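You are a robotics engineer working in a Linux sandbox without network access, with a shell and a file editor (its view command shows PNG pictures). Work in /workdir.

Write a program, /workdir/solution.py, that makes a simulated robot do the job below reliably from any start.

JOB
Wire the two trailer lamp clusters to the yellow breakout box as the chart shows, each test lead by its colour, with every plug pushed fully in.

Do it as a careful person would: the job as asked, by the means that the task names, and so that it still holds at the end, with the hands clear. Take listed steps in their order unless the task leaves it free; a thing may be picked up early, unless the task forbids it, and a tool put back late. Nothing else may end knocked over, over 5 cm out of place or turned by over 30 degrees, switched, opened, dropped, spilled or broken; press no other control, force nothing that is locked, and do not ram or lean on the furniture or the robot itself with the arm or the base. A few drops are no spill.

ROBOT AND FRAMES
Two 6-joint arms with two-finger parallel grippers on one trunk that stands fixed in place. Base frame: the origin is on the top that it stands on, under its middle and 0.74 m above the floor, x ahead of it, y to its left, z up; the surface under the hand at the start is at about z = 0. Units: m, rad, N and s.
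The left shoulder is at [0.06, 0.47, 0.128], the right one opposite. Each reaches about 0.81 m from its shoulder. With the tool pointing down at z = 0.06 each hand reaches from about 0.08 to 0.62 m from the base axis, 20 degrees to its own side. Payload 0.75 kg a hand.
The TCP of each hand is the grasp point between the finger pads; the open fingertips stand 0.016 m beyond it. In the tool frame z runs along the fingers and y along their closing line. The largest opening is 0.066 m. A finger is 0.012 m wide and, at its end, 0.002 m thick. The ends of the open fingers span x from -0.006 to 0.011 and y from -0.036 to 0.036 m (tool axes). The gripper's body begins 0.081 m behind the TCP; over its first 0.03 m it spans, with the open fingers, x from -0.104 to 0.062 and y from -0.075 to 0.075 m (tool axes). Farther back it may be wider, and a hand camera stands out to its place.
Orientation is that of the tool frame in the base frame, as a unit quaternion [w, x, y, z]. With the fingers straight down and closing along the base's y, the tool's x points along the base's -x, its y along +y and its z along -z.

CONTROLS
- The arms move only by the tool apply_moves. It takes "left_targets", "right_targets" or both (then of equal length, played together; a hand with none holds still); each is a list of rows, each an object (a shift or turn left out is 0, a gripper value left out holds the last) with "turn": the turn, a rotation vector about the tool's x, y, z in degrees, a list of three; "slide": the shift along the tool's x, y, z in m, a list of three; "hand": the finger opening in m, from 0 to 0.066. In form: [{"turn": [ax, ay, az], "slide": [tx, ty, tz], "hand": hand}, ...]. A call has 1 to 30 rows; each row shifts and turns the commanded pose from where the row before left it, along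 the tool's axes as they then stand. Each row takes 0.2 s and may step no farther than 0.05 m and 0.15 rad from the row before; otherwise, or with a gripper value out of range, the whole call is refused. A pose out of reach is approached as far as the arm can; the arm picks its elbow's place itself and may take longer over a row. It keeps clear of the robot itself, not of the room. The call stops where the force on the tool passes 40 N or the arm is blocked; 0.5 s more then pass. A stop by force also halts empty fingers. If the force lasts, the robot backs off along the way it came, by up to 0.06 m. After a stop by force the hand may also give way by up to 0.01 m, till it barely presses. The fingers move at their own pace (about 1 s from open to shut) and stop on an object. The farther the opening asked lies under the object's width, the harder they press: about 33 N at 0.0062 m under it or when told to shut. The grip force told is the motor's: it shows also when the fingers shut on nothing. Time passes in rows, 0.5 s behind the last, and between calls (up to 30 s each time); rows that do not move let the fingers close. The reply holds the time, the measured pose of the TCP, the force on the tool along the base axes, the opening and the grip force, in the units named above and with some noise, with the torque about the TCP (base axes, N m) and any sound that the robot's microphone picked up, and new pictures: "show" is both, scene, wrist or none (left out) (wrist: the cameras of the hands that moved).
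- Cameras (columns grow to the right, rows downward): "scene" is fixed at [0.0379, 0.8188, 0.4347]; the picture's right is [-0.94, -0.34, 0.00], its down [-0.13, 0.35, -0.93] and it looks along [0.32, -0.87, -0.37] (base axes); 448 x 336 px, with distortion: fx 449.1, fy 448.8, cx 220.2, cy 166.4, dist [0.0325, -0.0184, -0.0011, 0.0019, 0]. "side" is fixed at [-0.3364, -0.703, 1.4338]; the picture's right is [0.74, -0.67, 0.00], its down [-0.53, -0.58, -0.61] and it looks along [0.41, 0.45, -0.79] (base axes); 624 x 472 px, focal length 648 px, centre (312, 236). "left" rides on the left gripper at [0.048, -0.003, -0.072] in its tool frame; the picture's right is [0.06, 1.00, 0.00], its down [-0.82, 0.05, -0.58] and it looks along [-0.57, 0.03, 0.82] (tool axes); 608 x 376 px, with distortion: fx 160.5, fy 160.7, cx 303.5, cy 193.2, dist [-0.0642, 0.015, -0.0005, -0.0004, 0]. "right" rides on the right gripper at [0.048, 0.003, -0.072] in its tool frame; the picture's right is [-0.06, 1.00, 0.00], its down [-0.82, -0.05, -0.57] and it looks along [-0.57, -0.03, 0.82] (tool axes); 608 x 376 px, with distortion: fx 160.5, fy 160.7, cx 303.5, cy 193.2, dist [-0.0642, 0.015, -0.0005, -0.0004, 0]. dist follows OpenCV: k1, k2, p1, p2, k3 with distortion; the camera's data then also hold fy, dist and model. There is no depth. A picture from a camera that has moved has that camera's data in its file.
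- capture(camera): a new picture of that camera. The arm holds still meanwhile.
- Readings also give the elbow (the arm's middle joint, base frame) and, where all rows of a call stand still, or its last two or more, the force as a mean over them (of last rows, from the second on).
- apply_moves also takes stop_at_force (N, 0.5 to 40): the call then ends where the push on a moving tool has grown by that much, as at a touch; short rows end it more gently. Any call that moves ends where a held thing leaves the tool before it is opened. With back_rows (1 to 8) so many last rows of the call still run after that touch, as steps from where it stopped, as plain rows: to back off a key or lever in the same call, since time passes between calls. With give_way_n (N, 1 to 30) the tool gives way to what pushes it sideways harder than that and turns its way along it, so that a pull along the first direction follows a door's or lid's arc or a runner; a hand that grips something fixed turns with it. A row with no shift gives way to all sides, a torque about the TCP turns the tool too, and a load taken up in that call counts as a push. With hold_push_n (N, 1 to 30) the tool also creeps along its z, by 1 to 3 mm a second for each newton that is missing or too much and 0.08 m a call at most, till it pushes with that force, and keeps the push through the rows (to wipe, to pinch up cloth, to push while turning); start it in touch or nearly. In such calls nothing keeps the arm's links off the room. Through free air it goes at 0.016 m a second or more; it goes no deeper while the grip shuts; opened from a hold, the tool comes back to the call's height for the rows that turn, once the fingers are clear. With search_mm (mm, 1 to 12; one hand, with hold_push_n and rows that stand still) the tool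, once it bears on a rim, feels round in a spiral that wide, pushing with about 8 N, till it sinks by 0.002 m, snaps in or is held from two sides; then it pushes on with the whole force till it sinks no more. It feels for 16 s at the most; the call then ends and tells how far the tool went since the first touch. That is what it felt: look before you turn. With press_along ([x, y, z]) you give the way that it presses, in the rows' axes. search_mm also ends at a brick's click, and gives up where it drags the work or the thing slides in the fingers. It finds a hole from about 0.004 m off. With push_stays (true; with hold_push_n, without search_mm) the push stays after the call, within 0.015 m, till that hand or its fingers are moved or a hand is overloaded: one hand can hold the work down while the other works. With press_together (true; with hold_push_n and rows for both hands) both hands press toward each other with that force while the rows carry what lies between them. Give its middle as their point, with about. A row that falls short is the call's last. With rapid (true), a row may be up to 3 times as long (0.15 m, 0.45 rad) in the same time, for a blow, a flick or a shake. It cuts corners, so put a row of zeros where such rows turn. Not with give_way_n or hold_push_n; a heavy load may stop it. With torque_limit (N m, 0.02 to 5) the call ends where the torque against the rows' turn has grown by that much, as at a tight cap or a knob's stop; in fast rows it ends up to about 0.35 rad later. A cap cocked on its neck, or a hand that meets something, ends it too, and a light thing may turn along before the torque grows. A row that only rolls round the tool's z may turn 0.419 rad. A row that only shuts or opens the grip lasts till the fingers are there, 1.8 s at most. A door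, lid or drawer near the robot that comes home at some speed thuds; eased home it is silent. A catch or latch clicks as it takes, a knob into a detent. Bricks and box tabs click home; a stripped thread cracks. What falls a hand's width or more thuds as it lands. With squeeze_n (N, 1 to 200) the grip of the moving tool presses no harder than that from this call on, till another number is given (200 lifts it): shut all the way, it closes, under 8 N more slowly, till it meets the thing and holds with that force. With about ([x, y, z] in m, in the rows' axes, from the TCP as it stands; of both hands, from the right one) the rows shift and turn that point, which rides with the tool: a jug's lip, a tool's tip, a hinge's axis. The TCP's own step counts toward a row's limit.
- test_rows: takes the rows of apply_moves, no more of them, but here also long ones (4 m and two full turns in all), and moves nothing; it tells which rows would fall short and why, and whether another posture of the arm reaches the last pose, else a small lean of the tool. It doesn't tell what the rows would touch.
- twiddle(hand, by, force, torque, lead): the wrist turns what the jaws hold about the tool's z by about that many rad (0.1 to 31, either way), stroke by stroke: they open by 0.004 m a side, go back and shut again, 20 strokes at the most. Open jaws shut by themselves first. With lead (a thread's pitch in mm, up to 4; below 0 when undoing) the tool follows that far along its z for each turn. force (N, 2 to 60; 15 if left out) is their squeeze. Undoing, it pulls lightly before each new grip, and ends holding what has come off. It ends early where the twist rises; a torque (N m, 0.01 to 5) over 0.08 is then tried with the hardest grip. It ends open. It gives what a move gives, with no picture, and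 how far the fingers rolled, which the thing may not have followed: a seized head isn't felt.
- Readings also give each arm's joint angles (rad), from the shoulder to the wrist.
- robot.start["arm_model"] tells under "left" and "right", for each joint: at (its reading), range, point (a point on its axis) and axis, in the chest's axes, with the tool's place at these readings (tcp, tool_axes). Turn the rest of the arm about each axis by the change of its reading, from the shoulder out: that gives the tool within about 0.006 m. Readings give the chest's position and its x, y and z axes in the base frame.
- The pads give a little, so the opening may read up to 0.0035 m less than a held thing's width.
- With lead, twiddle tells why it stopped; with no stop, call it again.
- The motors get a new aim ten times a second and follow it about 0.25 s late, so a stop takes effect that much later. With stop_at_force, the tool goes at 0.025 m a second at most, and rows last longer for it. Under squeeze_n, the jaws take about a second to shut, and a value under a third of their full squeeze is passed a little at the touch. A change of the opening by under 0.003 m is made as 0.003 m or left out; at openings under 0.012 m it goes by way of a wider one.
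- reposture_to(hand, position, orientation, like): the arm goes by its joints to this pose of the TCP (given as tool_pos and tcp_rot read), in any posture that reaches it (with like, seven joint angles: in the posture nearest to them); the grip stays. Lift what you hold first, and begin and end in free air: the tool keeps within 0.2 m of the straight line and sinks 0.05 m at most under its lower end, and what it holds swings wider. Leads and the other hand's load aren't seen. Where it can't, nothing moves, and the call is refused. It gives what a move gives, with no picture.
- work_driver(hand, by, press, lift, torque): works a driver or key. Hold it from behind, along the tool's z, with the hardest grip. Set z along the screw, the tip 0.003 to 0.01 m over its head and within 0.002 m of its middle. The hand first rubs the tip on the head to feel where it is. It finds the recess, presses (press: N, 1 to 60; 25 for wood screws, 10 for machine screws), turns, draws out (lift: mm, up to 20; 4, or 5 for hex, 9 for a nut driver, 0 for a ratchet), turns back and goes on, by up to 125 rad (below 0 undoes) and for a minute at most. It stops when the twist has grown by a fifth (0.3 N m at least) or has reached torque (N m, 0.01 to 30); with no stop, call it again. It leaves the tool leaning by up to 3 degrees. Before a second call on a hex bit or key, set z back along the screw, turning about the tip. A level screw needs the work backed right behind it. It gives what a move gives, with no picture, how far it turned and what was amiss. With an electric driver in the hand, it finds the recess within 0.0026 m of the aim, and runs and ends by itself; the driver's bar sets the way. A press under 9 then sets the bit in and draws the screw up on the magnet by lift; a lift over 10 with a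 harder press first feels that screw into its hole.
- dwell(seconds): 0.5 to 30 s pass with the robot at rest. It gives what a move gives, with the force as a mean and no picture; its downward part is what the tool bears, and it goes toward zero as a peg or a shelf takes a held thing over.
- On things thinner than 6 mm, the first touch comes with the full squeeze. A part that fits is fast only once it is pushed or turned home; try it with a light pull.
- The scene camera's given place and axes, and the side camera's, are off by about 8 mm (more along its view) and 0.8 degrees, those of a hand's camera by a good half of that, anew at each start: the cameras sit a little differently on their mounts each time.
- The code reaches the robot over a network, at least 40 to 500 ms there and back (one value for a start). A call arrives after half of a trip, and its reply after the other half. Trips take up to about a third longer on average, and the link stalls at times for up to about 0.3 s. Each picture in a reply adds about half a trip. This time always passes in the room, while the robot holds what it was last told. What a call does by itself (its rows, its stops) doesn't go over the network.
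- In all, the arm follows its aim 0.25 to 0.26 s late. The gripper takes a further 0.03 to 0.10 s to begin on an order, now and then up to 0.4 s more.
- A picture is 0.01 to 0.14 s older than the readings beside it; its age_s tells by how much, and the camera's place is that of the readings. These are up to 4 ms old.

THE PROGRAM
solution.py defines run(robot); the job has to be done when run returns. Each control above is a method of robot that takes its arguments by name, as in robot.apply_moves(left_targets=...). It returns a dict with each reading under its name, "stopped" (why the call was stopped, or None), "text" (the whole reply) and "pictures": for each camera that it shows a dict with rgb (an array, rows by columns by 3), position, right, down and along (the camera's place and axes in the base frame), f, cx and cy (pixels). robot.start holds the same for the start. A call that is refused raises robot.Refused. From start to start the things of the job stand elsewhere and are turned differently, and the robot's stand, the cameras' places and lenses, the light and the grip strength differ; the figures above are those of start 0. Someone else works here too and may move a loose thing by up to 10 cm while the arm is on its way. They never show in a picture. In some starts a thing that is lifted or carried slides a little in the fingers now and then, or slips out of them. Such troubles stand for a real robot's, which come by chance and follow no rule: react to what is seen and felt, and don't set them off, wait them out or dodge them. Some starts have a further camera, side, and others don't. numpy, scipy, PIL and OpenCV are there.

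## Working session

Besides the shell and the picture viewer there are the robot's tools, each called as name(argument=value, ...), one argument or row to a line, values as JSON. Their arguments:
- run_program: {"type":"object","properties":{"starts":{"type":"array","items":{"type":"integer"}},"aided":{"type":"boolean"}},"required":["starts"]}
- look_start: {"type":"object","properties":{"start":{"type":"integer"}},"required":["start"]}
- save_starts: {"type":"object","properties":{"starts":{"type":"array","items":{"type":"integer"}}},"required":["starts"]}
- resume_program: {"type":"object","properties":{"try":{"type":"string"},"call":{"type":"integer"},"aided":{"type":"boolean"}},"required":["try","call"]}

Start 0 reads:
time_s: 0.0
left_tool_pos: [0.3129, 0.1637, 0.2965]
left_tcp_rot: [-0.004, 0.001, 1.0, 0.005]
left_force: [0.0, -1.4, 1.0]
left_torque: [-0.02, -0.02, -0.01]
left_gripper_width: 0.066
left_finger_force: 0.1
left_joint angles: [0.881, 0.178, 0.0, 1.11, 0.0, 1.868, 0.878]
left_elbow: [0.1309, 0.3841, 0.4128]
right_tool_pos: [0.3354, -0.1084, 0.2429]
right_tcp_rot: [-0.004, -0.002, 1.0, -0.006]
right_force: [0.7, 0.8, 0.3]
right_torque: [-0.02, -0.08, -0.01]
right_gripper_width: 0.066
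right_finger_force: 0.0
right_joint angles: [0.92, 0.365, 0.0, 1.019, 0.0, 1.773, 0.915]
right_elbow: [0.1589, -0.341, 0.3869]
chest position: [0.0, -0.0001, 0.1281]
chest axes: [[1.0, 0.0004, 0.0], [-0.0004, 1.0, 0.0], [0.0, 0.0, 1.0]]
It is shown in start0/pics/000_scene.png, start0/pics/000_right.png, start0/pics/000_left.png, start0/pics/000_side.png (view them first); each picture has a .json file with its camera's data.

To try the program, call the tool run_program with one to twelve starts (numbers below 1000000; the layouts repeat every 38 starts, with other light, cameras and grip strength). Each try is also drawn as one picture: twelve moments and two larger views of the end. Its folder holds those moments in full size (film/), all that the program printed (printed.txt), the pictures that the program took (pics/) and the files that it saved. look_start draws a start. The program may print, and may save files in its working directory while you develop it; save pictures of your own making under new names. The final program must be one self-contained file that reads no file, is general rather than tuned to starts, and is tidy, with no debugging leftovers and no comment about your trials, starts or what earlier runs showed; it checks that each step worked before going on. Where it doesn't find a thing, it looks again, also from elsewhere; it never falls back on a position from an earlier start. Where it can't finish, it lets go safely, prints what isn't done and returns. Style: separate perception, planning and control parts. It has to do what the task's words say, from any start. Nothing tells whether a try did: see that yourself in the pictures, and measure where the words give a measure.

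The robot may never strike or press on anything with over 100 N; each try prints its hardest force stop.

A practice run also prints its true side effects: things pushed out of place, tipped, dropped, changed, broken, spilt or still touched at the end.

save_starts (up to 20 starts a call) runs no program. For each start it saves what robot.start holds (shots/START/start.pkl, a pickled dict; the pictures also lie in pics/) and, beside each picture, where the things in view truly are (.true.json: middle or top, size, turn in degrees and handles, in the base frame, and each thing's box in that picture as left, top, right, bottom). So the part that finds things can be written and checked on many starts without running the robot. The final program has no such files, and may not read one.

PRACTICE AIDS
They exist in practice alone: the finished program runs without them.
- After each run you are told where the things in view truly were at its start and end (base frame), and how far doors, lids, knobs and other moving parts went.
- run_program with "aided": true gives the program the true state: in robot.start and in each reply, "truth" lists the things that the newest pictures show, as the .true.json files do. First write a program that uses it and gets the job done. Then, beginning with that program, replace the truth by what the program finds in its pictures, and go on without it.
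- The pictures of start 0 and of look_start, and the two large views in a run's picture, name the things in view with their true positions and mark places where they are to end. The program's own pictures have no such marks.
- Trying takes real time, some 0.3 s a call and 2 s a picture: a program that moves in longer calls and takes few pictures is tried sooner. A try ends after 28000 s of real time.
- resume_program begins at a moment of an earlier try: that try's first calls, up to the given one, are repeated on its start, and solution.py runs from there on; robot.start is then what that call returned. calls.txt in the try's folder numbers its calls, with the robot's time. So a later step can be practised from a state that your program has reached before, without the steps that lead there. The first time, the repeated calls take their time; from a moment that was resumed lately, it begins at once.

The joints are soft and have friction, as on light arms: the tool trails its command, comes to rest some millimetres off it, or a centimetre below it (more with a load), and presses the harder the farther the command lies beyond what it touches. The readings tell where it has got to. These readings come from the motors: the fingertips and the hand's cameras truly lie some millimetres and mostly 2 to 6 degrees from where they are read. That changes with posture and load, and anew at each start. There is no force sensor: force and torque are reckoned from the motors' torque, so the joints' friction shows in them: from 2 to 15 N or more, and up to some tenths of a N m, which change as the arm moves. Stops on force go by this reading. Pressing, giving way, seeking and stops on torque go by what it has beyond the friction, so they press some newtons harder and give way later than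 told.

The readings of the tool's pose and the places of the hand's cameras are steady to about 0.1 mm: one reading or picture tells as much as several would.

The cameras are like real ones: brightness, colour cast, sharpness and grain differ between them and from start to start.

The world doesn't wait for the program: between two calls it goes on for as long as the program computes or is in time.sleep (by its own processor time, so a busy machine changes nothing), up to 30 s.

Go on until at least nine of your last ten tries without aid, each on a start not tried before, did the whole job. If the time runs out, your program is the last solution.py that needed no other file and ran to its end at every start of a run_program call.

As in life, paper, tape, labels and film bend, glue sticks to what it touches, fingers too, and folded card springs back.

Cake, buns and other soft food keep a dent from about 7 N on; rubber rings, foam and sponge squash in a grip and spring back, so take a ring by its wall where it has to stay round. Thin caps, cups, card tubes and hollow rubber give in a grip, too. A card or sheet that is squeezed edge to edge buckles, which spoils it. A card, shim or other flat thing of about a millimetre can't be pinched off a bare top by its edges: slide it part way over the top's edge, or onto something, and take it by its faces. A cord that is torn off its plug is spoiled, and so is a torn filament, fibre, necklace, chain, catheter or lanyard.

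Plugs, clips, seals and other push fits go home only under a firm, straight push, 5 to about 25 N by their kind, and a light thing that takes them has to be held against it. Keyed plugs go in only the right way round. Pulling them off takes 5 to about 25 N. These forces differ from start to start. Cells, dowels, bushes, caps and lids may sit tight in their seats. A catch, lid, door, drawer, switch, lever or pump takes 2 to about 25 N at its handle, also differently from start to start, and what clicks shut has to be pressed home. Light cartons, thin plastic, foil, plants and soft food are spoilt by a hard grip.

```bash
cd /workdir; ls -laR . | head -50; for f in start0/pics/*.json; do echo $f; cat $f; echo; done; nproc; free -g; python3 -c "import cv2, scipy, numpy; print(cv2.__version__, scipy.__version__, numpy.__version__)"
```

```text
.:
total 16
drwxr-xr-x  4 agent agent 4096 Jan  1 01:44 .
drwxr-xr-x 22 root  root  4096 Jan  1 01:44 ..
drwxr-xr-x  2 agent agent 4096 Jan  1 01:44 pics
drwxr-xr-x  3 agent agent 4096 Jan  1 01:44 start0

./pics:
total 8
drwxr-xr-x 2 agent agent 4096 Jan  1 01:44 .
drwxr-xr-x 4 agent agent 4096 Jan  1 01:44 ..

./start0:
total 12
drwxr-xr-x 3 agent agent 4096 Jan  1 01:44 .
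drwxr-xr-x 4 agent agent 4096 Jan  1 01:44 ..
drwxr-xr-x 2 agent agent 4096 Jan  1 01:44 pics

./start0/pics:
total 1400
drwxr-xr-x 2 agent agent   4096 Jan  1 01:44 .
drwxr-xr-x 3 agent agent   4096 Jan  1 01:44 ..
-rw-r--r-- 1 agent agent    276 Jan  1  1970 000_left.json
-rw-r--r-- 1 agent agent 295057 Jan  1  1970 000_left.png
-rw-r--r-- 1 agent agent    276 Jan  1  1970 000_right.json
-rw-r--r-- 1 agent agent 364539 Jan  1  1970 000_right.png
-rw-r--r-- 1 agent agent    278 Jan  1  1970 000_scene.json
-rw-r--r-- 1 agent agent 274429 Jan  1  1970 000_scene.png
-rw-r--r-- 1 agent agent    198 Jan  1  1970 000_side.json
-rw-r--r-- 1 agent agent 469697 Jan  1  1970 000_side.png
start0/pics/000_left.json
{"position": [0.2661, 0.1605, 0.3676], "right": [-0.0582, 0.9982, 0.011], "down": [0.8205, 0.0416, 0.5701], "along": [0.5687, 0.0421, -0.8215], "f": 160.5, "cx": 303.5, "cy": 193.2, "fy": 160.7, "dist": [-0.0642, 0.015, -0.0005, -0.0004, 0], "model": "radial", "age_s": 0.094}
start0/pics/000_right.json
{"position": [0.2884, -0.1054, 0.316], "right": [0.0552, 0.9984, -0.0117], "down": [0.8212, -0.0387, 0.5693], "along": [0.5679, -0.041, -0.822], "f": 160.5, "cx": 303.5, "cy": 193.2, "fy": 160.7, "dist": [-0.0642, 0.015, -0.0005, -0.0004, 0], "model": "radial", "age_s": 0.11}
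start0/pics/000_scene.json
{"position": [0.0379, 0.8188, 0.4347], "right": [-0.9405, -0.3399, 0.0], "down": [-0.1271, 0.3518, -0.9274], "along": [0.3152, -0.8722, -0.3741], "f": 449.1, "cx": 220.2, "cy": 166.4, "fy": 448.8, "dist": [0.0325, -0.0184, -0.0011, 0.0019, 0], "model": "radial", "age_s": 0.087}
start0/pics/000_side.json
{"position": [-0.3364, -0.703, 1.4338], "right": [0.739, -0.6737, 0.0], "down": [-0.5313, -0.5829, -0.6148], "along": [0.4142, 0.4544, -0.7887], "f": 648.4, "cx": 312.0, "cy": 236.0, "age_s": 0.109}
2
               total        used        free      shared  buff/cache   available
Mem:               3           0           3           0           0           3
Swap:              0           0           0
4.12.0 1.16.1 2.3.5
```

View /workdir/start0/pics/000_scene.png

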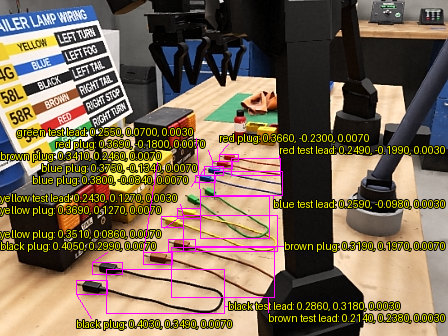

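View /workdir/start0/pics/000_right.png

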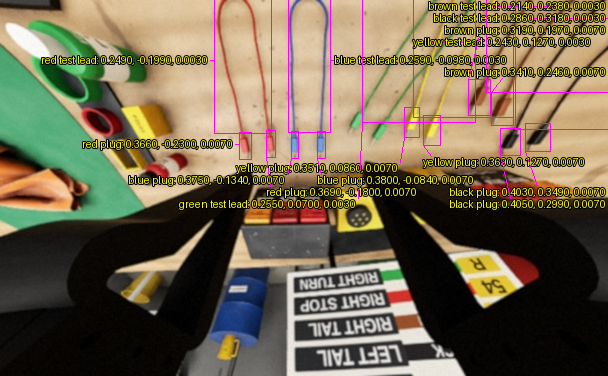

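View /workdir/start0/pics/000_left.png

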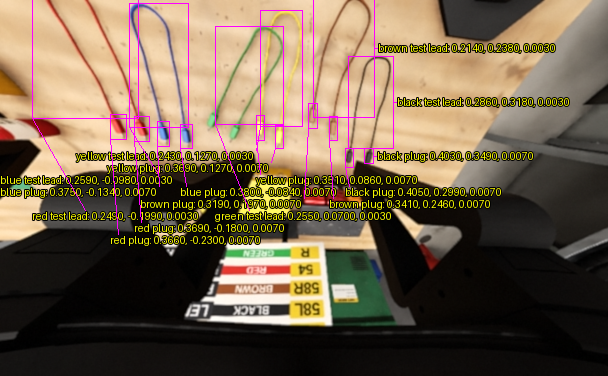

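View /workdir/start0/pics/000_side.png

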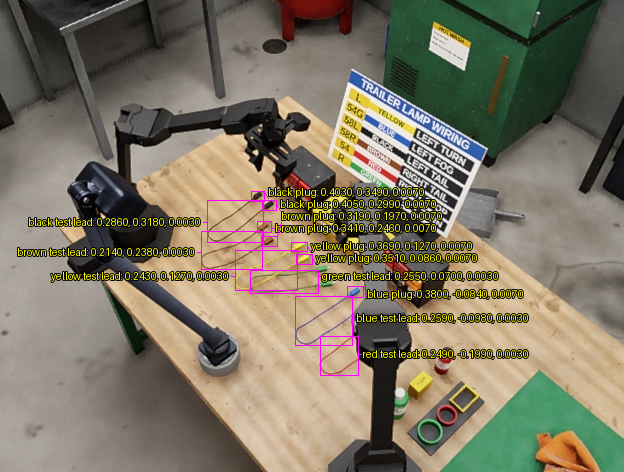

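save_starts(
  starts=[0,1,2,3,4,5,6,7,8,9,10,11,12,13,14,15,16,17,18,19],
)

```text
shots/0: start.pkl, pics/000_scene.true.json, pics/000_right.true.json, pics/000_left.true.json, pics/000_side.true.json
shots/1: start.pkl, pics/000_scene.true.json, pics/000_right.true.json, pics/000_left.true.json, pics/000_side.true.json
shots/2: start.pkl, pics/000_scene.true.json, pics/000_right.true.json, pics/000_left.true.json, pics/000_side.true.json
shots/3: start.pkl, pics/000_scene.true.json, pics/000_right.true.json, pics/000_left.true.json, pics/000_side.true.json
shots/4: start.pkl, pics/000_scene.true.json, pics/000_right.true.json, pics/000_left.true.json, pics/000_side.true.json
shots/5: start.pkl, pics/000_scene.true.json, pics/000_right.true.json, pics/000_left.true.json, pics/000_side.true.json
shots/6: start.pkl, pics/000_scene.true.json, pics/000_right.true.json, pics/000_left.true.json, pics/000_side.true.json
shots/7: start.pkl, pics/000_scene.true.json, pics/000_right.true.json, pics/000_left.true.json, pics/000_side.true.json
shots/8: start.pkl, pics/000_scene.true.json, pics/000_right.true.json, pics/000_left.true.json, pics/000_side.true.json
shots/9: start.pkl, pics/000_scene.true.json, pics/000_right.true.json, pics/000_left.true.json, pics/000_side.true.json
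shots/10: start.pkl, pics/000_scene.true.json, pics/000_right.true.json, pics/000_left.true.json, pics/000_side.true.json
shots/11: start.pkl, pics/000_scene.true.json, pics/000_right.true.json, pics/000_left.true.json, pics/000_side.true.json
shots/12: start.pkl, pics/000_scene.true.json, pics/000_right.true.json, pics/000_left.true.json, pics/000_side.true.json
shots/13: start.pkl, pics/000_scene.true.json, pics/000_right.true.json, pics/000_left.true.json, pics/000_side.true.json
shots/14: start.pkl, pics/000_scene.true.json, pics/000_right.true.json, pics/000_left.true.json, pics/000_side.true.json
shots/15: start.pkl, pics/000_scene.true.json, pics/000_right.true.json, pics/000_left.true.json, pics/000_side.true.json
shots/16: start.pkl, pics/000_scene.true.json, pics/000_right.true.json, pics/000_left.true.json, pics/000_side.true.json
shots/17: start.pkl, pics/000_scene.true.json, pics/000_right.true.json, pics/000_left.true.json, pics/000_side.true.json
shots/18: start.pkl, pics/000_scene.true.json, pics/000_right.true.json, pics/000_left.true.json, pics/000_side.true.json
shots/19: start.pkl, pics/000_scene.true.json, pics/000_right.true.json, pics/000_left.true.json, pics/000_side.true.json
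```

```bash
cd /workdir; ls -R shots/0 shots/1; cat shots/0/pics/000_side.true.json; echo; python3 -c "
import pickle
s=pickle.load(open('shots/0/start.pkl','rb'))
for k,v in s.items():
    if k=='pictures':
        for c,p in v.items(): print(c,{a:(b if a!='rgb' else b.shape) for a,b in p.items()})
    else: print(k,v)
"
```

```text
shots/0:
pics
start.pkl

shots/0/pics:
000_left.json
000_left.png
000_left.true.json
000_right.json
000_right.png
000_right.true.json
000_scene.json
000_scene.png
000_scene.true.json
000_side.json
000_side.png
000_side.true.json

shots/1:
pics
start.pkl

shots/1/pics:
000_left.json
000_left.png
000_left.true.json
000_right.json
000_right.png
000_right.true.json
000_scene.json
000_scene.png
000_scene.true.json
000_side.json
000_side.png
000_side.true.json
{"time_s": 0.0, "things": [{"name": "yellow test lead", "centre": [0.243, 0.127, 0.003], "corners": [[0.165, 0.123, 0.002], [0.328, 0.089, 0.007], [0.345, 0.131, 0.007], [0.171, 0.158, 0.002]], "top_z": 0.007, "box": [235, 250, 297, 290]}, {"name": "yellow plug", "centre": [0.369, 0.127, 0.007], "size": [0.013, 0.013, 0.052], "yaw": -98.0, "tilt": 90, "foot_top_z": [0.0, 0.013], "box": [291, 242, 307, 251]}, {"name": "yellow plug", "centre": [0.351, 0.086, 0.007], "size": [0.013, 0.013, 0.052], "yaw": -97.0, "tilt": 90, "foot_top_z": [0.0, 0.013], "box": [296, 254, 312, 264]}, {"name": "blue test lead", "centre": [0.259, -0.098, 0.003], "corners": [[0.179, -0.107, 0.002], [0.351, -0.132, 0.007], [0.356, -0.082, 0.007], [0.185, -0.071, 0.002]], "top_z": 0.007, "box": [295, 296, 352, 345]}, {"name": "blue plug", "centre": [0.38, -0.084, 0.007], "size": [0.013, 0.013, 0.052], "yaw": -95.0, "tilt": 90, "foot_top_z": [0.0, 0.013], "box": [347, 286, 363, 297]}, {"name": "blue plug", "centre": [0.375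, -0.134, 0.007], "size": [0.013, 0.013, 0.052], "yaw": -95.0, "tilt": 90, "foot_top_z": [0.0, 0.013]}, {"name": "black test lead", "centre": [0.286, 0.318, 0.003], "corners": [[0.209, 0.334, 0.002], [0.212, 0.296, 0.002], [0.381, 0.298, 0.007], [0.379, 0.348, 0.007]], "top_z": 0.007, "box": [207, 200, 263, 242]}, {"name": "black plug", "centre": [0.403, 0.349, 0.007], "size": [0.013, 0.013, 0.052], "yaw": -87.0, "tilt": 90, "foot_top_z": [0.0, 0.013], "box": [251, 191, 264, 201]}, {"name": "black plug", "centre": [0.405, 0.299, 0.007], "size": [0.013, 0.013, 0.052], "yaw": -87.0, "tilt": 90, "foot_top_z": [0.0, 0.013], "box": [262, 200, 276, 210]}, {"name": "brown test lead", "centre": [0.214, 0.238, 0.003], "corners": [[0.137, 0.24, 0.002], [0.295, 0.199, 0.007], [0.317, 0.245, 0.007], [0.146, 0.276, 0.002]], "top_z": 0.007, "box": [201, 231, 262, 269]}, {"name": "brown plug", "centre": [0.341, 0.246, 0.007], "size": [0.013, 0.013, 0.052], "yaw": -87.0, "tilt": 90, "foot_top_z": [0.0, 0.013], "box": [257, 221, 271, 232]}, {"name": "brown plug", "centre": [0.319, 0.197, 0.007], "size": [0.013, 0.013, 0.052], "yaw": -94.0, "tilt": 90, "foot_top_z": [0.0, 0.013], "box": [261, 236, 277, 246]}, {"name": "red test lead", "centre": [0.249, -0.199, 0.003], "corners": [[0.171, -0.211, 0.002], [0.342, -0.229, 0.007], [0.345, -0.179, 0.007], [0.173, -0.174, 0.002]], "top_z": 0.007, "box": [320, 336, 358, 375]}, {"name": "red plug", "centre": [0.369, -0.18, 0.007], "size": [0.013, 0.013, 0.052], "yaw": -93.0, "tilt": 90, "foot_top_z": [0.0, 0.013]}, {"name": "red plug", "centre": [0.366, -0.23, 0.007], "size": [0.013, 0.013, 0.052], "yaw": -93.0, "tilt": 90, "foot_top_z": [0.0, 0.013]}, {"name": "green test lead", "centre": [0.255, 0.07, 0.003], "corners": [[0.184, 0.099, 0.006],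 [0.322, -0.005, 0.007], [0.345, 0.039, 0.007], [0.206, 0.131, 0.004]], "top_z": 0.007, "box": [250, 270, 318, 293]}]}
stopped None
text time_s: 0.0
left_tool_pos: [0.3129, 0.1637, 0.2965]
left_tcp_rot: [-0.004, 0.001, 1.0, 0.005]
left_force: [0.0, -1.4, 1.0]
left_torque: [-0.02, -0.02, -0.01]
left_gripper_width: 0.066
left_finger_force: 0.1
left_joint angles: [0.881, 0.178, 0.0, 1.11, 0.0, 1.868, 0.878]
left_elbow: [0.1309, 0.3841, 0.4128]
right_tool_pos: [0.3354, -0.1084, 0.2429]
right_tcp_rot: [-0.004, -0.002, 1.0, -0.006]
right_force: [0.7, 0.8, 0.3]
right_torque: [-0.02, -0.08, -0.01]
right_gripper_width: 0.066
right_finger_force: 0.0
right_joint angles: [0.92, 0.365, 0.0, 1.019, 0.0, 1.773, 0.915]
right_elbow: [0.1589, -0.341, 0.3869]
chest position: [0.0, -0.0001, 0.1281]
chest axes: [[1.0, 0.0004, 0.0], [-0.0004, 1.0, 0.0], [0.0, 0.0, 1.0]]
time_s 0.0
left_tool_pos [0.3129, 0.1637, 0.2965]
left_tcp_rot [-0.004, 0.001, 1.0, 0.005]
left_force [0.0, -1.4, 1.0]
left_torque [-0.02, -0.02, -0.01]
left_gripper_width 0.066
left_finger_force 0.1
left_joint angles [0.881, 0.178, 0.0, 1.11, 0.0, 1.868, 0.878]
left_elbow [0.1309, 0.3841, 0.4128]
right_tool_pos [0.3354, -0.1084, 0.2429]
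right_tcp_rot [-0.004, -0.002, 1.0, -0.006]
right_force [0.7, 0.8, 0.3]
right_torque [-0.02, -0.08, -0.01]
right_gripper_width 0.066
right_finger_force 0.0
right_joint angles [0.92, 0.365, 0.0, 1.019, 0.0, 1.773, 0.915]
right_elbow [0.1589, -0.341, 0.3869]
chest position [0.0, -0.0001, 0.1281]
chest axes [[1.0, 0.0004, 0.0], [-0.0004, 1.0, 0.0], [0.0, 0.0, 1.0]]
scene {'position': array([0.0379, 0.8188, 0.4347]), 'right': array([-0.9405, -0.3399,  0.    ]), 'down': array([-0.1271,  0.3518, -0.9274]), 'along': array([ 0.3152, -0.8722, -0.3741]), 'f': 449.1, 'cx': 220.2, 'cy': 166.4, 'fy': 448.8, 'dist': array([ 0.0325, -0.0184, -0.0011,  0.0019,  0.    ]), 'model': 'radial', 'age_s': 0.087, 'rgb': (336, 448, 3)}
right {'position': array([ 0.2884, -0.1054,  0.316 ]), 'right': array([ 0.0552,  0.9984, -0.0117]), 'down': array([ 0.8212, -0.0387,  0.5693]), 'along': array([ 0.5679, -0.041 , -0.822 ]), 'f': 160.5, 'cx': 303.5, 'cy': 193.2, 'fy': 160.7, 'dist': array([-0.0642,  0.015 , -0.0005, -0.0004,  0.    ]), 'model': 'radial', 'age_s': 0.11, 'rgb': (376, 608, 3)}
left {'position': array([0.2661, 0.1605, 0.3676]), 'right': array([-0.0582,  0.9982,  0.011 ]), 'down': array([0.8205, 0.0416, 0.5701]), 'along': array([ 0.5687,  0.0421, -0.8215]), 'f': 160.5, 'cx': 303.5, 'cy': 193.2, 'fy': 160.7, 'dist': array([-0.0642,  0.015 , -0.0005, -0.0004,  0.    ]), 'model': 'radial', 'age_s': 0.094, 'rgb': (376, 608, 3)}
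side {'position': array([-0.3364, -0.703 ,  1.4338]), 'right': array([ 0.739 , -0.6737,  0.    ]), 'down': array([-0.5313, -0.5829, -0.6148]), 'along': array([ 0.4142,  0.4544, -0.7887]), 'f': 648.4, 'cx': 312.0, 'cy': 236.0, 'age_s': 0.109, 'rgb': (472, 624, 3)}
arm_model {'left': {'at': [0.88052, 0.17872, 0.0, 1.10985, 0.00017, 1.86663, 0.8779], 'range': [[-3.05433, 3.05433], [-1.81514, 1.22173], [0.0, 0.0], [0.03491, 3.10669], [-3.05433, 3.05433], [-1.8326, 2.19911], [-3.05433, 3.05433]], 'point': [[0.06, 0.47, -0.048], [0.06, 0.47, 0.0], [0.06, 0.47, 0.0], [0.1313, 0.3837, 0.2847], [0.2536, 0.2356, 0.3404], [0.3147, 0.1615, 0.3682], [0.3138, 0.1626, 0.2635]], 'axis': [[0.0, 0.0, -1.0], [0.7711, 0.6367, 0.0], [0.0, 0.0, 0.0], [0.7711, 0.6367, 0.0], [-0.6115, 0.7406, -0.2785], [0.7711, 0.6367, -0.0001], [0.0088, -0.0104, 0.9999]], 'slides': [False, False, False, False, False, False, False], 'tcp': [0.313, 0.1636, 0.1685], 'tool_axes': [[-1.0, 0.0019, 0.008], [0.002, 0.9999, 0.0104], [-0.008, 0.0104, -0.9999]]}, 'right': {'at': [0.91926, 0.36442, 0.0, 1.01962, 0.00035, 1.77308, 0.91455], 'range': [[-3.05433, 3.05433], [-1.81514, 1.22173], [0.0, 0.0], [0.03491, 3.10669], [-3.05433, 3.05433], [-1.8326, 2.19911], [-3.05433, 3.05433]], 'point': [[0.06, -0.47, -0.048], [0.06, -0.47, 0.0], [0.06, -0.47, 0.0], [0.1586, -0.3407, 0.2591], [0.2778, -0.1845, 0.2962], [0.3373, -0.1063, 0.3148], [0.3363, -0.1076, 0.2101]], 'axis': [[0.0, 0.0, 1.0], [-0.7952, 0.6064, 0.0], [0.0, 0.0, 0.0], [-0.7952, 0.6064, 0.0], [0.5959, 0.7813, 0.1857], [-0.7952, 0.6063, 0.0004], [-0.0098, -0.0121, -0.9999]], 'slides': [False, False, False, False, False, False, False], 'tcp': [0.3355, -0.1087, 0.1151], 'tool_axes': [[-1.0, -0.0039, 0.009], [-0.004, 0.9999, -0.0121], [-0.009, -0.0121, -0.9999]]}}
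```

save_starts(
  starts=[20,21,22,23,24,25,26,27,28,29,30,31,32,33,34,35,36,37],
)

```text
shots/20: start.pkl, pics/000_scene.true.json, pics/000_right.true.json, pics/000_left.true.json, pics/000_side.true.json
shots/21: start.pkl, pics/000_scene.true.json, pics/000_right.true.json, pics/000_left.true.json, pics/000_side.true.json
shots/22: start.pkl, pics/000_scene.true.json, pics/000_right.true.json, pics/000_left.true.json, pics/000_side.true.json
shots/23: start.pkl, pics/000_scene.true.json, pics/000_right.true.json, pics/000_left.true.json, pics/000_side.true.json
shots/24: start.pkl, pics/000_scene.true.json, pics/000_right.true.json, pics/000_left.true.json, pics/000_side.true.json
shots/25: start.pkl, pics/000_scene.true.json, pics/000_right.true.json, pics/000_left.true.json, pics/000_side.true.json
shots/26: start.pkl, pics/000_scene.true.json, pics/000_right.true.json, pics/000_left.true.json, pics/000_side.true.json
shots/27: start.pkl, pics/000_scene.true.json, pics/000_right.true.json, pics/000_left.true.json, pics/000_side.true.json
shots/28: start.pkl, pics/000_scene.true.json, pics/000_right.true.json, pics/000_left.true.json, pics/000_side.true.json
shots/29: start.pkl, pics/000_scene.true.json, pics/000_right.true.json, pics/000_left.true.json, pics/000_side.true.json
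shots/30: start.pkl, pics/000_scene.true.json, pics/000_right.true.json, pics/000_left.true.json, pics/000_side.true.json
shots/31: start.pkl, pics/000_scene.true.json, pics/000_right.true.json, pics/000_left.true.json, pics/000_side.true.json
shots/32: start.pkl, pics/000_scene.true.json, pics/000_right.true.json, pics/000_left.true.json, pics/000_side.true.json
shots/33: start.pkl, pics/000_scene.true.json, pics/000_right.true.json, pics/000_left.true.json, pics/000_side.true.json
shots/34: start.pkl, pics/000_scene.true.json, pics/000_right.true.json, pics/000_left.true.json, pics/000_side.true.json
shots/35: start.pkl, pics/000_scene.true.json, pics/000_right.true.json, pics/000_left.true.json, pics/000_side.true.json
shots/36: start.pkl, pics/000_scene.true.json, pics/000_right.true.json, pics/000_left.true.json, pics/000_side.true.json
shots/37: start.pkl, pics/000_scene.true.json, pics/000_right.true.json, pics/000_left.true.json, pics/000_side.true.json
```

```bash
cd /workdir; mkdir -p dev view; cat > dev/common.py <<'E'
import pickle, json, numpy as np, cv2, glob, os
def start(i): return pickle.load(open(f'/workdir/shots/{i}/start.pkl','rb'))
def truth(i):
    out={}
    L=[]
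    for f in glob.glob(f'/workdir/shots/{i}/pics/*.true.json'):
        for t in json.load(open(f))['things']:
            k=(t['name'],tuple(t['centre']) if 'centre' in t else None)
            if k not in out: out[k]=t
    return list(out.values())
def save(name,rgb,s=1,interp=cv2.INTER_CUBIC):
    if s!=1: rgb=cv2.resize(rgb,None,fx=s,fy=s,interpolation=interp)
    cv2.imwrite(f'/workdir/view/{name}.png',rgb[...,::-1] if rgb.ndim==3 else rgb)
def grid(ims,cols):
    h=max(i.shape[0] for i in ims); w=max(i.shape[1] for i in ims)
    rows=(len(ims)+cols-1)//cols
    o=np.zeros((rows*h,cols*w,3),np.uint8)
    for k,i in enumerate(ims):
        if i.ndim==2: i=np.dstack([i]*3)
        o[k//cols*h:k//cols*h+i.shape[0],k%cols*w:k%cols*w+i.shape[1]]=i
    return o
E
cd dev; python3 -c "
from common import *
names=set()
for i in range(38):
    s=start(i)
    print(i,list(s['pictures']),s['left_tool_pos'],s['right_tool_pos'],s['pictures']['scene']['position'],s['arm_model']['left']['point'][1],s['arm_model']['right']['point'][1],s['chest position'])
    for t in truth(i): names.add(t['name'])
print(names)
s=start(0)
save('a',s['pictures']['scene']['rgb'],3)
save('b',s['pictures']['side']['rgb'][50:400,180:520],4)
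save('c',s['pictures']['right']['rgb'],2.5)
"
```

```text
0 ['scene', 'right', 'left', 'side'] [0.3129, 0.1637, 0.2965] [0.3354, -0.1084, 0.2429] [0.0379 0.8188 0.4347] [0.06, 0.47, 0.0] [0.06, -0.47, 0.0] [0.0, -0.0001, 0.1281]
1 ['scene', 'right', 'left', 'side'] [0.3148, 0.1599, 0.244] [0.2812, -0.0665, 0.2677] [0.1814 0.69   0.6254] [0.06, 0.47, 0.0] [0.06, -0.47, 0.0] [-0.0001, 0.0001, 0.128]
2 ['scene', 'right', 'left', 'side'] [0.3142, 0.1601, 0.2435] [0.3246, -0.1382, 0.2439] [-0.6953  0.9847  1.042 ] [0.06, 0.47, 0.0] [0.06, -0.47, 0.0] [0.0001, 0.0, 0.128]
3 ['scene', 'right', 'left', 'side'] [0.3168, 0.155, 0.2775] [0.3226, -0.1423, 0.2436] [0.2311 0.7407 0.5839] [0.06, 0.47, 0.0] [0.06, -0.47, 0.0] [-0.0001, -0.0001, 0.128]
4 ['scene', 'right', 'left', 'side'] [0.2622, 0.1202, 0.2913] [0.277, -0.0816, 0.2707] [0.1368 0.8536 0.4151] [0.06, 0.47, 0.0] [0.06, -0.47, 0.0] [-0.0, -0.0, 0.1281]
5 ['scene', 'right', 'left', 'side'] [0.3541, 0.3095, 0.2445] [0.3465, -0.0669, 0.2426] [-0.262  -0.4477  0.4331] [0.06, 0.47, 0.0] [0.06, -0.47, 0.0] [0.0001, -0.0, 0.1279]
6 ['scene', 'right', 'left', 'side'] [0.3181, 0.1526, 0.2434] [0.3296, -0.1256, 0.2729] [-0.2516  0.7966  1.4918] [0.06, 0.47, 0.0] [0.06, -0.47, 0.0] [-0.0002, 0.0001, 0.128]
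7 ['scene', 'right', 'left', 'side'] [0.3286, 0.1282, 0.2434] [0.3383, -0.0999, 0.243] [-0.244  -0.5456  0.3217] [0.06, 0.47, 0.0] [0.06, -0.47, 0.0] [-0.0001, -0.0, 0.1278]
8 ['scene', 'right', 'left', 'side'] [0.3478, 0.2312, 0.2444] [0.3368, -0.1056, 0.2429] [0.1208 0.8498 0.5198] [0.06, 0.47, 0.0] [0.06, -0.47, 0.0] [-0.0001, 0.0001, 0.1279]
9 ['scene', 'right', 'left', 'side'] [0.3173, 0.1543, 0.2438] [0.333, -0.1167, 0.2436] [0.0523 0.8431 0.3632] [0.06, 0.47, 0.0] [0.06, -0.47, 0.0] [-0.0, 0.0001, 0.128]
10 ['scene', 'right', 'left', 'side'] [0.3216, 0.145, 0.2437] [0.2804, -0.0681, 0.2789] [ 0.1763 -0.6571  0.5919] [0.06, 0.47, 0.0] [0.06, -0.47, 0.0] [-0.0001, 0.0, 0.128]
11 ['scene', 'right', 'left', 'side'] [0.3185, 0.1504, 0.2434] [0.3389, -0.0974, 0.243] [-0.2334 -0.5073  0.4831] [0.06, 0.47, 0.0] [0.06, -0.47, 0.0] [0.0001, -0.0002, 0.1281]
12 ['scene', 'right', 'left', 'side'] [0.3284, 0.1283, 0.2436] [0.3285, -0.1299, 0.2433] [ 0.0548 -0.6898  0.4811] [0.06, 0.47, 0.0] [0.06, -0.47, 0.0] [0.0001, 0.0001, 0.128]
13 ['scene', 'right', 'left', 'side'] [0.3252, 0.1378, 0.2811] [0.3404, -0.0919, 0.2432] [0.1304 0.8286 0.3117] [0.06, 0.47, 0.0] [0.06, -0.47, 0.0] [0.0001, -0.0, 0.128]
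14 ['scene', 'right', 'left', 'side'] [0.3413, 0.2419, 0.2674] [0.3465, -0.0671, 0.2424] [ 0.0759 -0.6905  0.3477] [0.06, 0.47, 0.0] [0.06, -0.47, 0.0] [0.0002, 0.0001, 0.1279]
15 ['scene', 'right', 'left', 'side'] [0.3163, 0.1571, 0.2826] [0.324, -0.1389, 0.2749] [-0.246  -0.5458  0.3585] [0.06, 0.47, 0.0] [0.06, -0.47, 0.0] [0.0, 0.0001, 0.1279]
16 ['scene', 'right', 'left', 'side'] [0.3072, 0.1738, 0.2442] [0.3407, -0.0927, 0.243] [-0.4336 -0.7276  1.3534] [0.06, 0.47, 0.0] [0.06, -0.47, 0.0] [-0.0, 0.0001, 0.1282]
17 ['scene', 'right', 'left', 'side'] [0.3685, 0.3136, 0.2789] [0.35, -0.0496, 0.2421] [-0.2068 -0.4938  0.3843] [0.06, 0.47, 0.0] [0.06, -0.47, 0.0] [0.0, 0.0001, 0.1281]
18 ['scene', 'right', 'left', 'side'] [0.2782, 0.2184, 0.2928] [0.2797, -0.0705, 0.278] [0.0781 0.8283 0.6039] [0.06, 0.47, 0.0] [0.06, -0.47, 0.0] [0.0, 0.0001, 0.128]
19 ['scene', 'right', 'left', 'side'] [0.3987, 0.2957, 0.244] [0.2772, -0.0796, 0.2813] [ 0.0389 -0.6809  0.3084] [0.06, 0.47, 0.0] [0.06, -0.47, 0.0] [-0.0001, 0.0001, 0.1279]
20 ['scene', 'right', 'left', 'side'] [0.3269, 0.1336, 0.2717] [0.3247, -0.1385, 0.2434] [0.1634 0.8034 0.3999] [0.06, 0.47, 0.0] [0.06, -0.47, 0.0] [0.0001, 0.0, 0.1279]
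21 ['scene', 'right', 'left', 'side'] [0.3345, 0.1112, 0.2427] [0.3177, -0.1544, 0.287] [ 0.0696 -0.781   0.3195] [0.06, 0.47, 0.0] [0.06, -0.47, 0.0] [-0.0001, -0.0001, 0.1279]
22 ['scene', 'right', 'left', 'side'] [0.3426, 0.0828, 0.243] [0.2973, -0.1911, 0.2773] [-0.0079 -0.8128  0.3726] [0.06, 0.47, 0.0] [0.06, -0.47, 0.0] [0.0001, 0.0, 0.128]
23 ['scene', 'right', 'left', 'side'] [0.2654, 0.1134, 0.2919] [0.3258, -0.1353, 0.2437] [ 0.0637 -0.7486  0.3318] [0.06, 0.47, 0.0] [0.06, -0.47, 0.0] [-0.0001, -0.0001, 0.128]
24 ['scene', 'right', 'left', 'side'] [0.3267, 0.1331, 0.2435] [0.3013, -0.1833, 0.244] [ 0.1665 -0.771   0.4478] [0.06, 0.47, 0.0] [0.06, -0.47, 0.0] [0.0, -0.0, 0.1281]
25 ['scene', 'right', 'left', 'side'] [0.2644, 0.1164, 0.2926] [0.3326, -0.116, 0.2434] [-0.2713  0.5395  0.3675] [0.06, 0.47, 0.0] [0.06, -0.47, 0.0] [-0.0002, -0.0001, 0.128]
26 ['scene', 'right', 'left', 'side'] [0.3398, 0.0951, 0.2429] [0.3178, -0.1529, 0.2439] [0.1029 0.7885 0.3795] [0.06, 0.47, 0.0] [0.06, -0.47, 0.0] [-0.0001, -0.0, 0.1278]
27 ['scene', 'right', 'left', 'side'] [0.3137, 0.1619, 0.2436] [0.3292, -0.1275, 0.2668] [0.141  0.7865 0.6176] [0.06, 0.47, 0.0] [0.06, -0.47, 0.0] [0.0001, -0.0, 0.128]
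28 ['scene', 'right', 'left', 'side'] [0.2827, 0.0572, 0.2778] [0.3431, -0.2378, 0.2442] [0.0909 0.6797 0.4622] [0.06, 0.47, 0.0] [0.06, -0.47, 0.0] [0.0002, -0.0, 0.1279]
29 ['scene', 'right', 'left', 'side'] [0.3041, 0.1791, 0.2663] [0.2685, -0.106, 0.2845] [ 0.2257 -0.6872  0.5769] [0.06, 0.47, 0.0] [0.06, -0.47, 0.0] [-0.0, -0.0, 0.128]
30 ['scene', 'right', 'left', 'side'] [0.3048, 0.1783, 0.2437] [0.3284, -0.1272, 0.243] [-0.2112 -0.5301  0.4751] [0.06, 0.47, 0.0] [0.06, -0.47, 0.0] [0.0, 0.0, 0.1279]
31 ['scene', 'right', 'left', 'side'] [0.3536, 0.2223, 0.244] [0.346, -0.0684, 0.2426] [ 0.1204 -0.7376  0.3602] [0.06, 0.47, 0.0] [0.06, -0.47, 0.0] [-0.0, 0.0, 0.128]
32 ['scene', 'right', 'left', 'side'] [0.2611, 0.3276, 0.35] [0.3956, -0.4693, 0.2033] [ 0.0811 -0.5844  0.9251] [0.06, 0.47, 0.0] [0.06, -0.47, 0.0] [-0.0, -0.0003, 0.128]
33 ['scene', 'right', 'left', 'side'] [0.3103, 0.1681, 0.2439] [0.3383, -0.0995, 0.2428] [0.1449 0.7484 0.6471] [0.06, 0.47, 0.0] [0.06, -0.47, 0.0] [-0.0001, -0.0002, 0.1279]
34 ['scene', 'right', 'left', 'side'] [0.2743, 0.0902, 0.2828] [0.3054, -0.1766, 0.2443] [ 0.0744 -0.7715  0.363 ] [0.06, 0.47, 0.0] [0.06, -0.47, 0.0] [0.0, 0.0, 0.1279]
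35 ['scene', 'right', 'left', 'side'] [0.3202, 0.1491, 0.2811] [0.3308, -0.1208, 0.2436] [0.1786 0.6898 0.6517] [0.06, 0.47, 0.0] [0.06, -0.47, 0.0] [-0.0, 0.0001, 0.128]
36 ['scene', 'right', 'left', 'side'] [0.3261, 0.1338, 0.2436] [0.3279, -0.1299, 0.2431] [ 0.1243 -0.7267  0.463 ] [0.06, 0.47, 0.0] [0.06, -0.47, 0.0] [-0.0001, -0.0002, 0.128]
37 ['scene', 'right', 'left', 'side'] [0.2623, 0.1207, 0.2955] [0.3242, -0.1384, 0.2434] [-0.0789  0.0222  0.6566] [0.06, 0.47, 0.0] [0.06, -0.47, 0.0] [-0.0001, -0.0001, 0.128]
{'red plug', 'brown plug', 'black test lead', 'brown test lead', 'yellow plug', 'black plug', 'red test lead', 'yellow test lead', 'blue test lead', 'green test lead', 'blue plug'}
```

View /workdir/view/a.png

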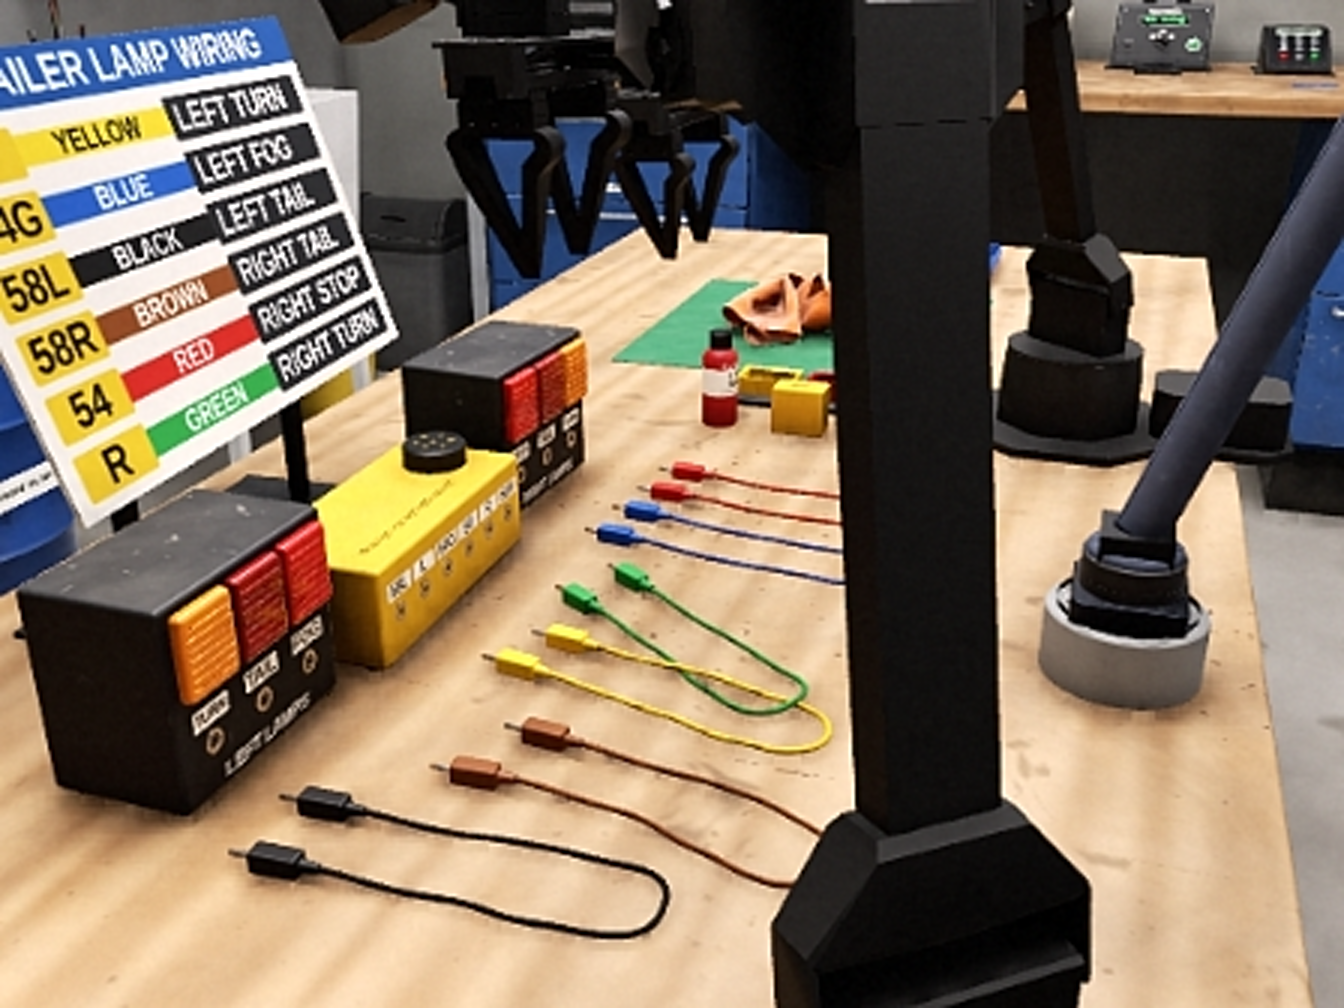

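View /workdir/view/b.png

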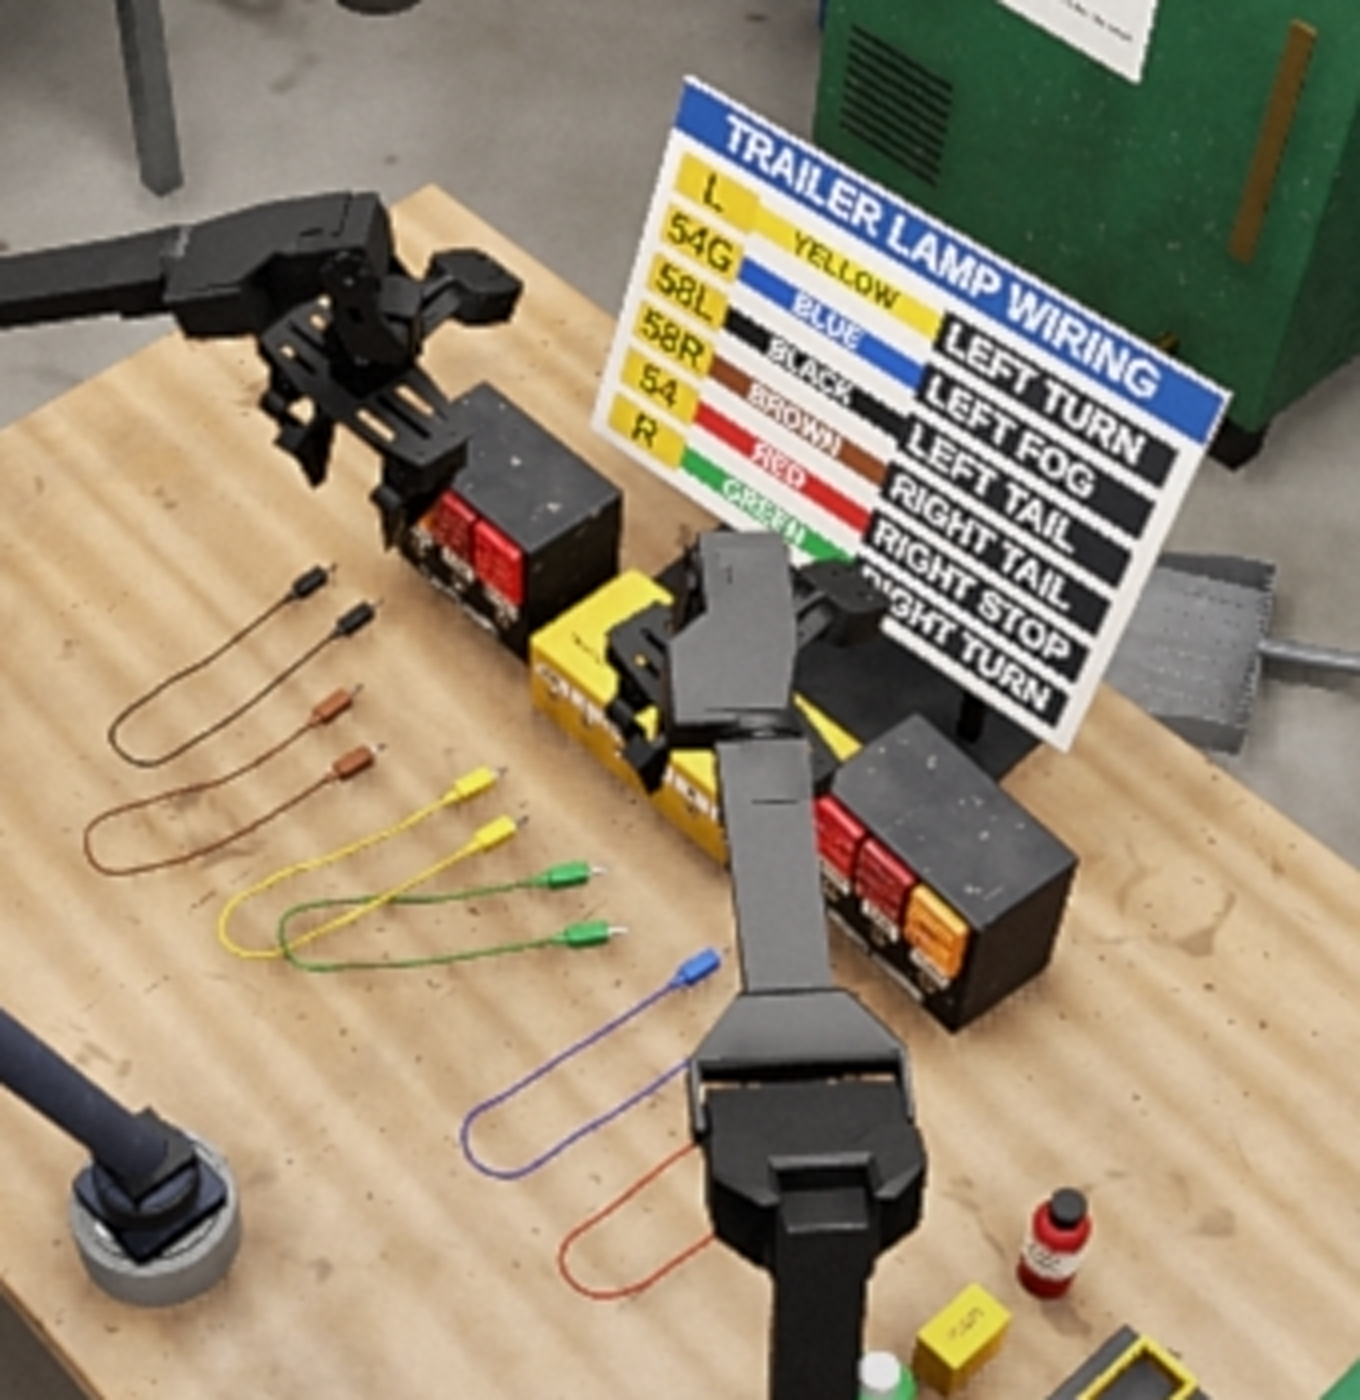

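View /workdir/view/c.png

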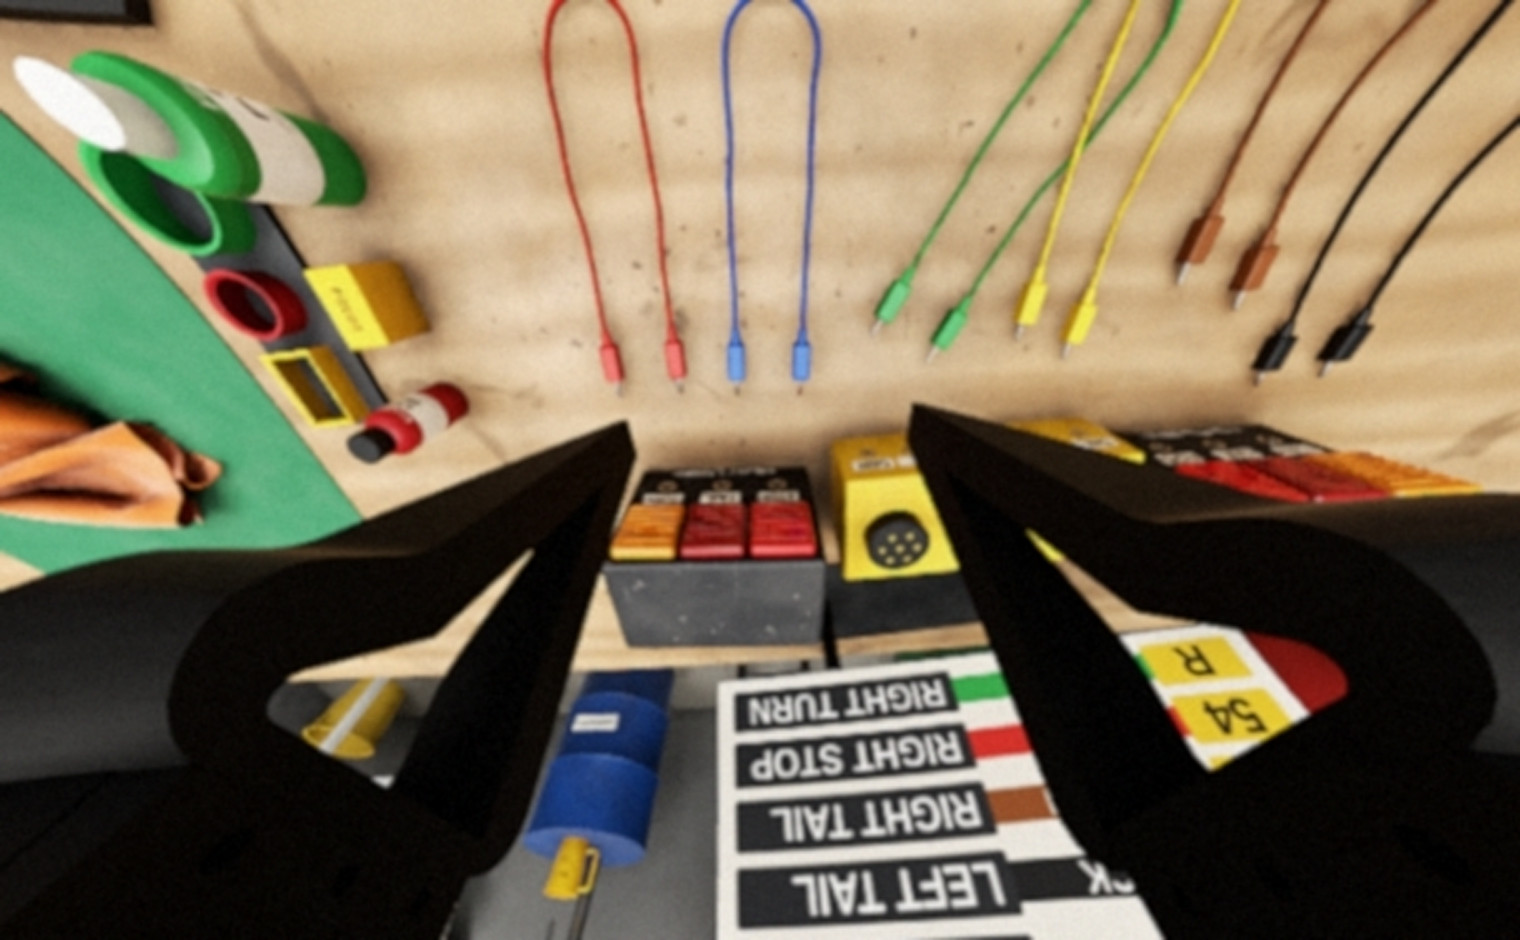

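```bash
cd /workdir/dev; python3 -c "
from common import *
for b in range(0,38,6):
    ims=[]
    for i in range(b,min(b+6,38)):
        im=start(i)['pictures']['side']['rgb'].copy()
        cv2.putText(im,str(i),(5,25),0,0.9,(255,0,255),2)
        ims.append(im)
    save(f'side{b//6}',grid(ims,3))
for b in range(0,38,12):
    ims=[]
    for i in range(b,min(b+12,38)):
        im=start(i)['pictures']['scene']['rgb'].copy()
        cv2.putText(im,str(i),(5,25),0,0.9,(255,0,255),2)
        ims.append(im)
    save(f'scene{b//12}',grid(ims,4))
"
```

```text
(no output)
```

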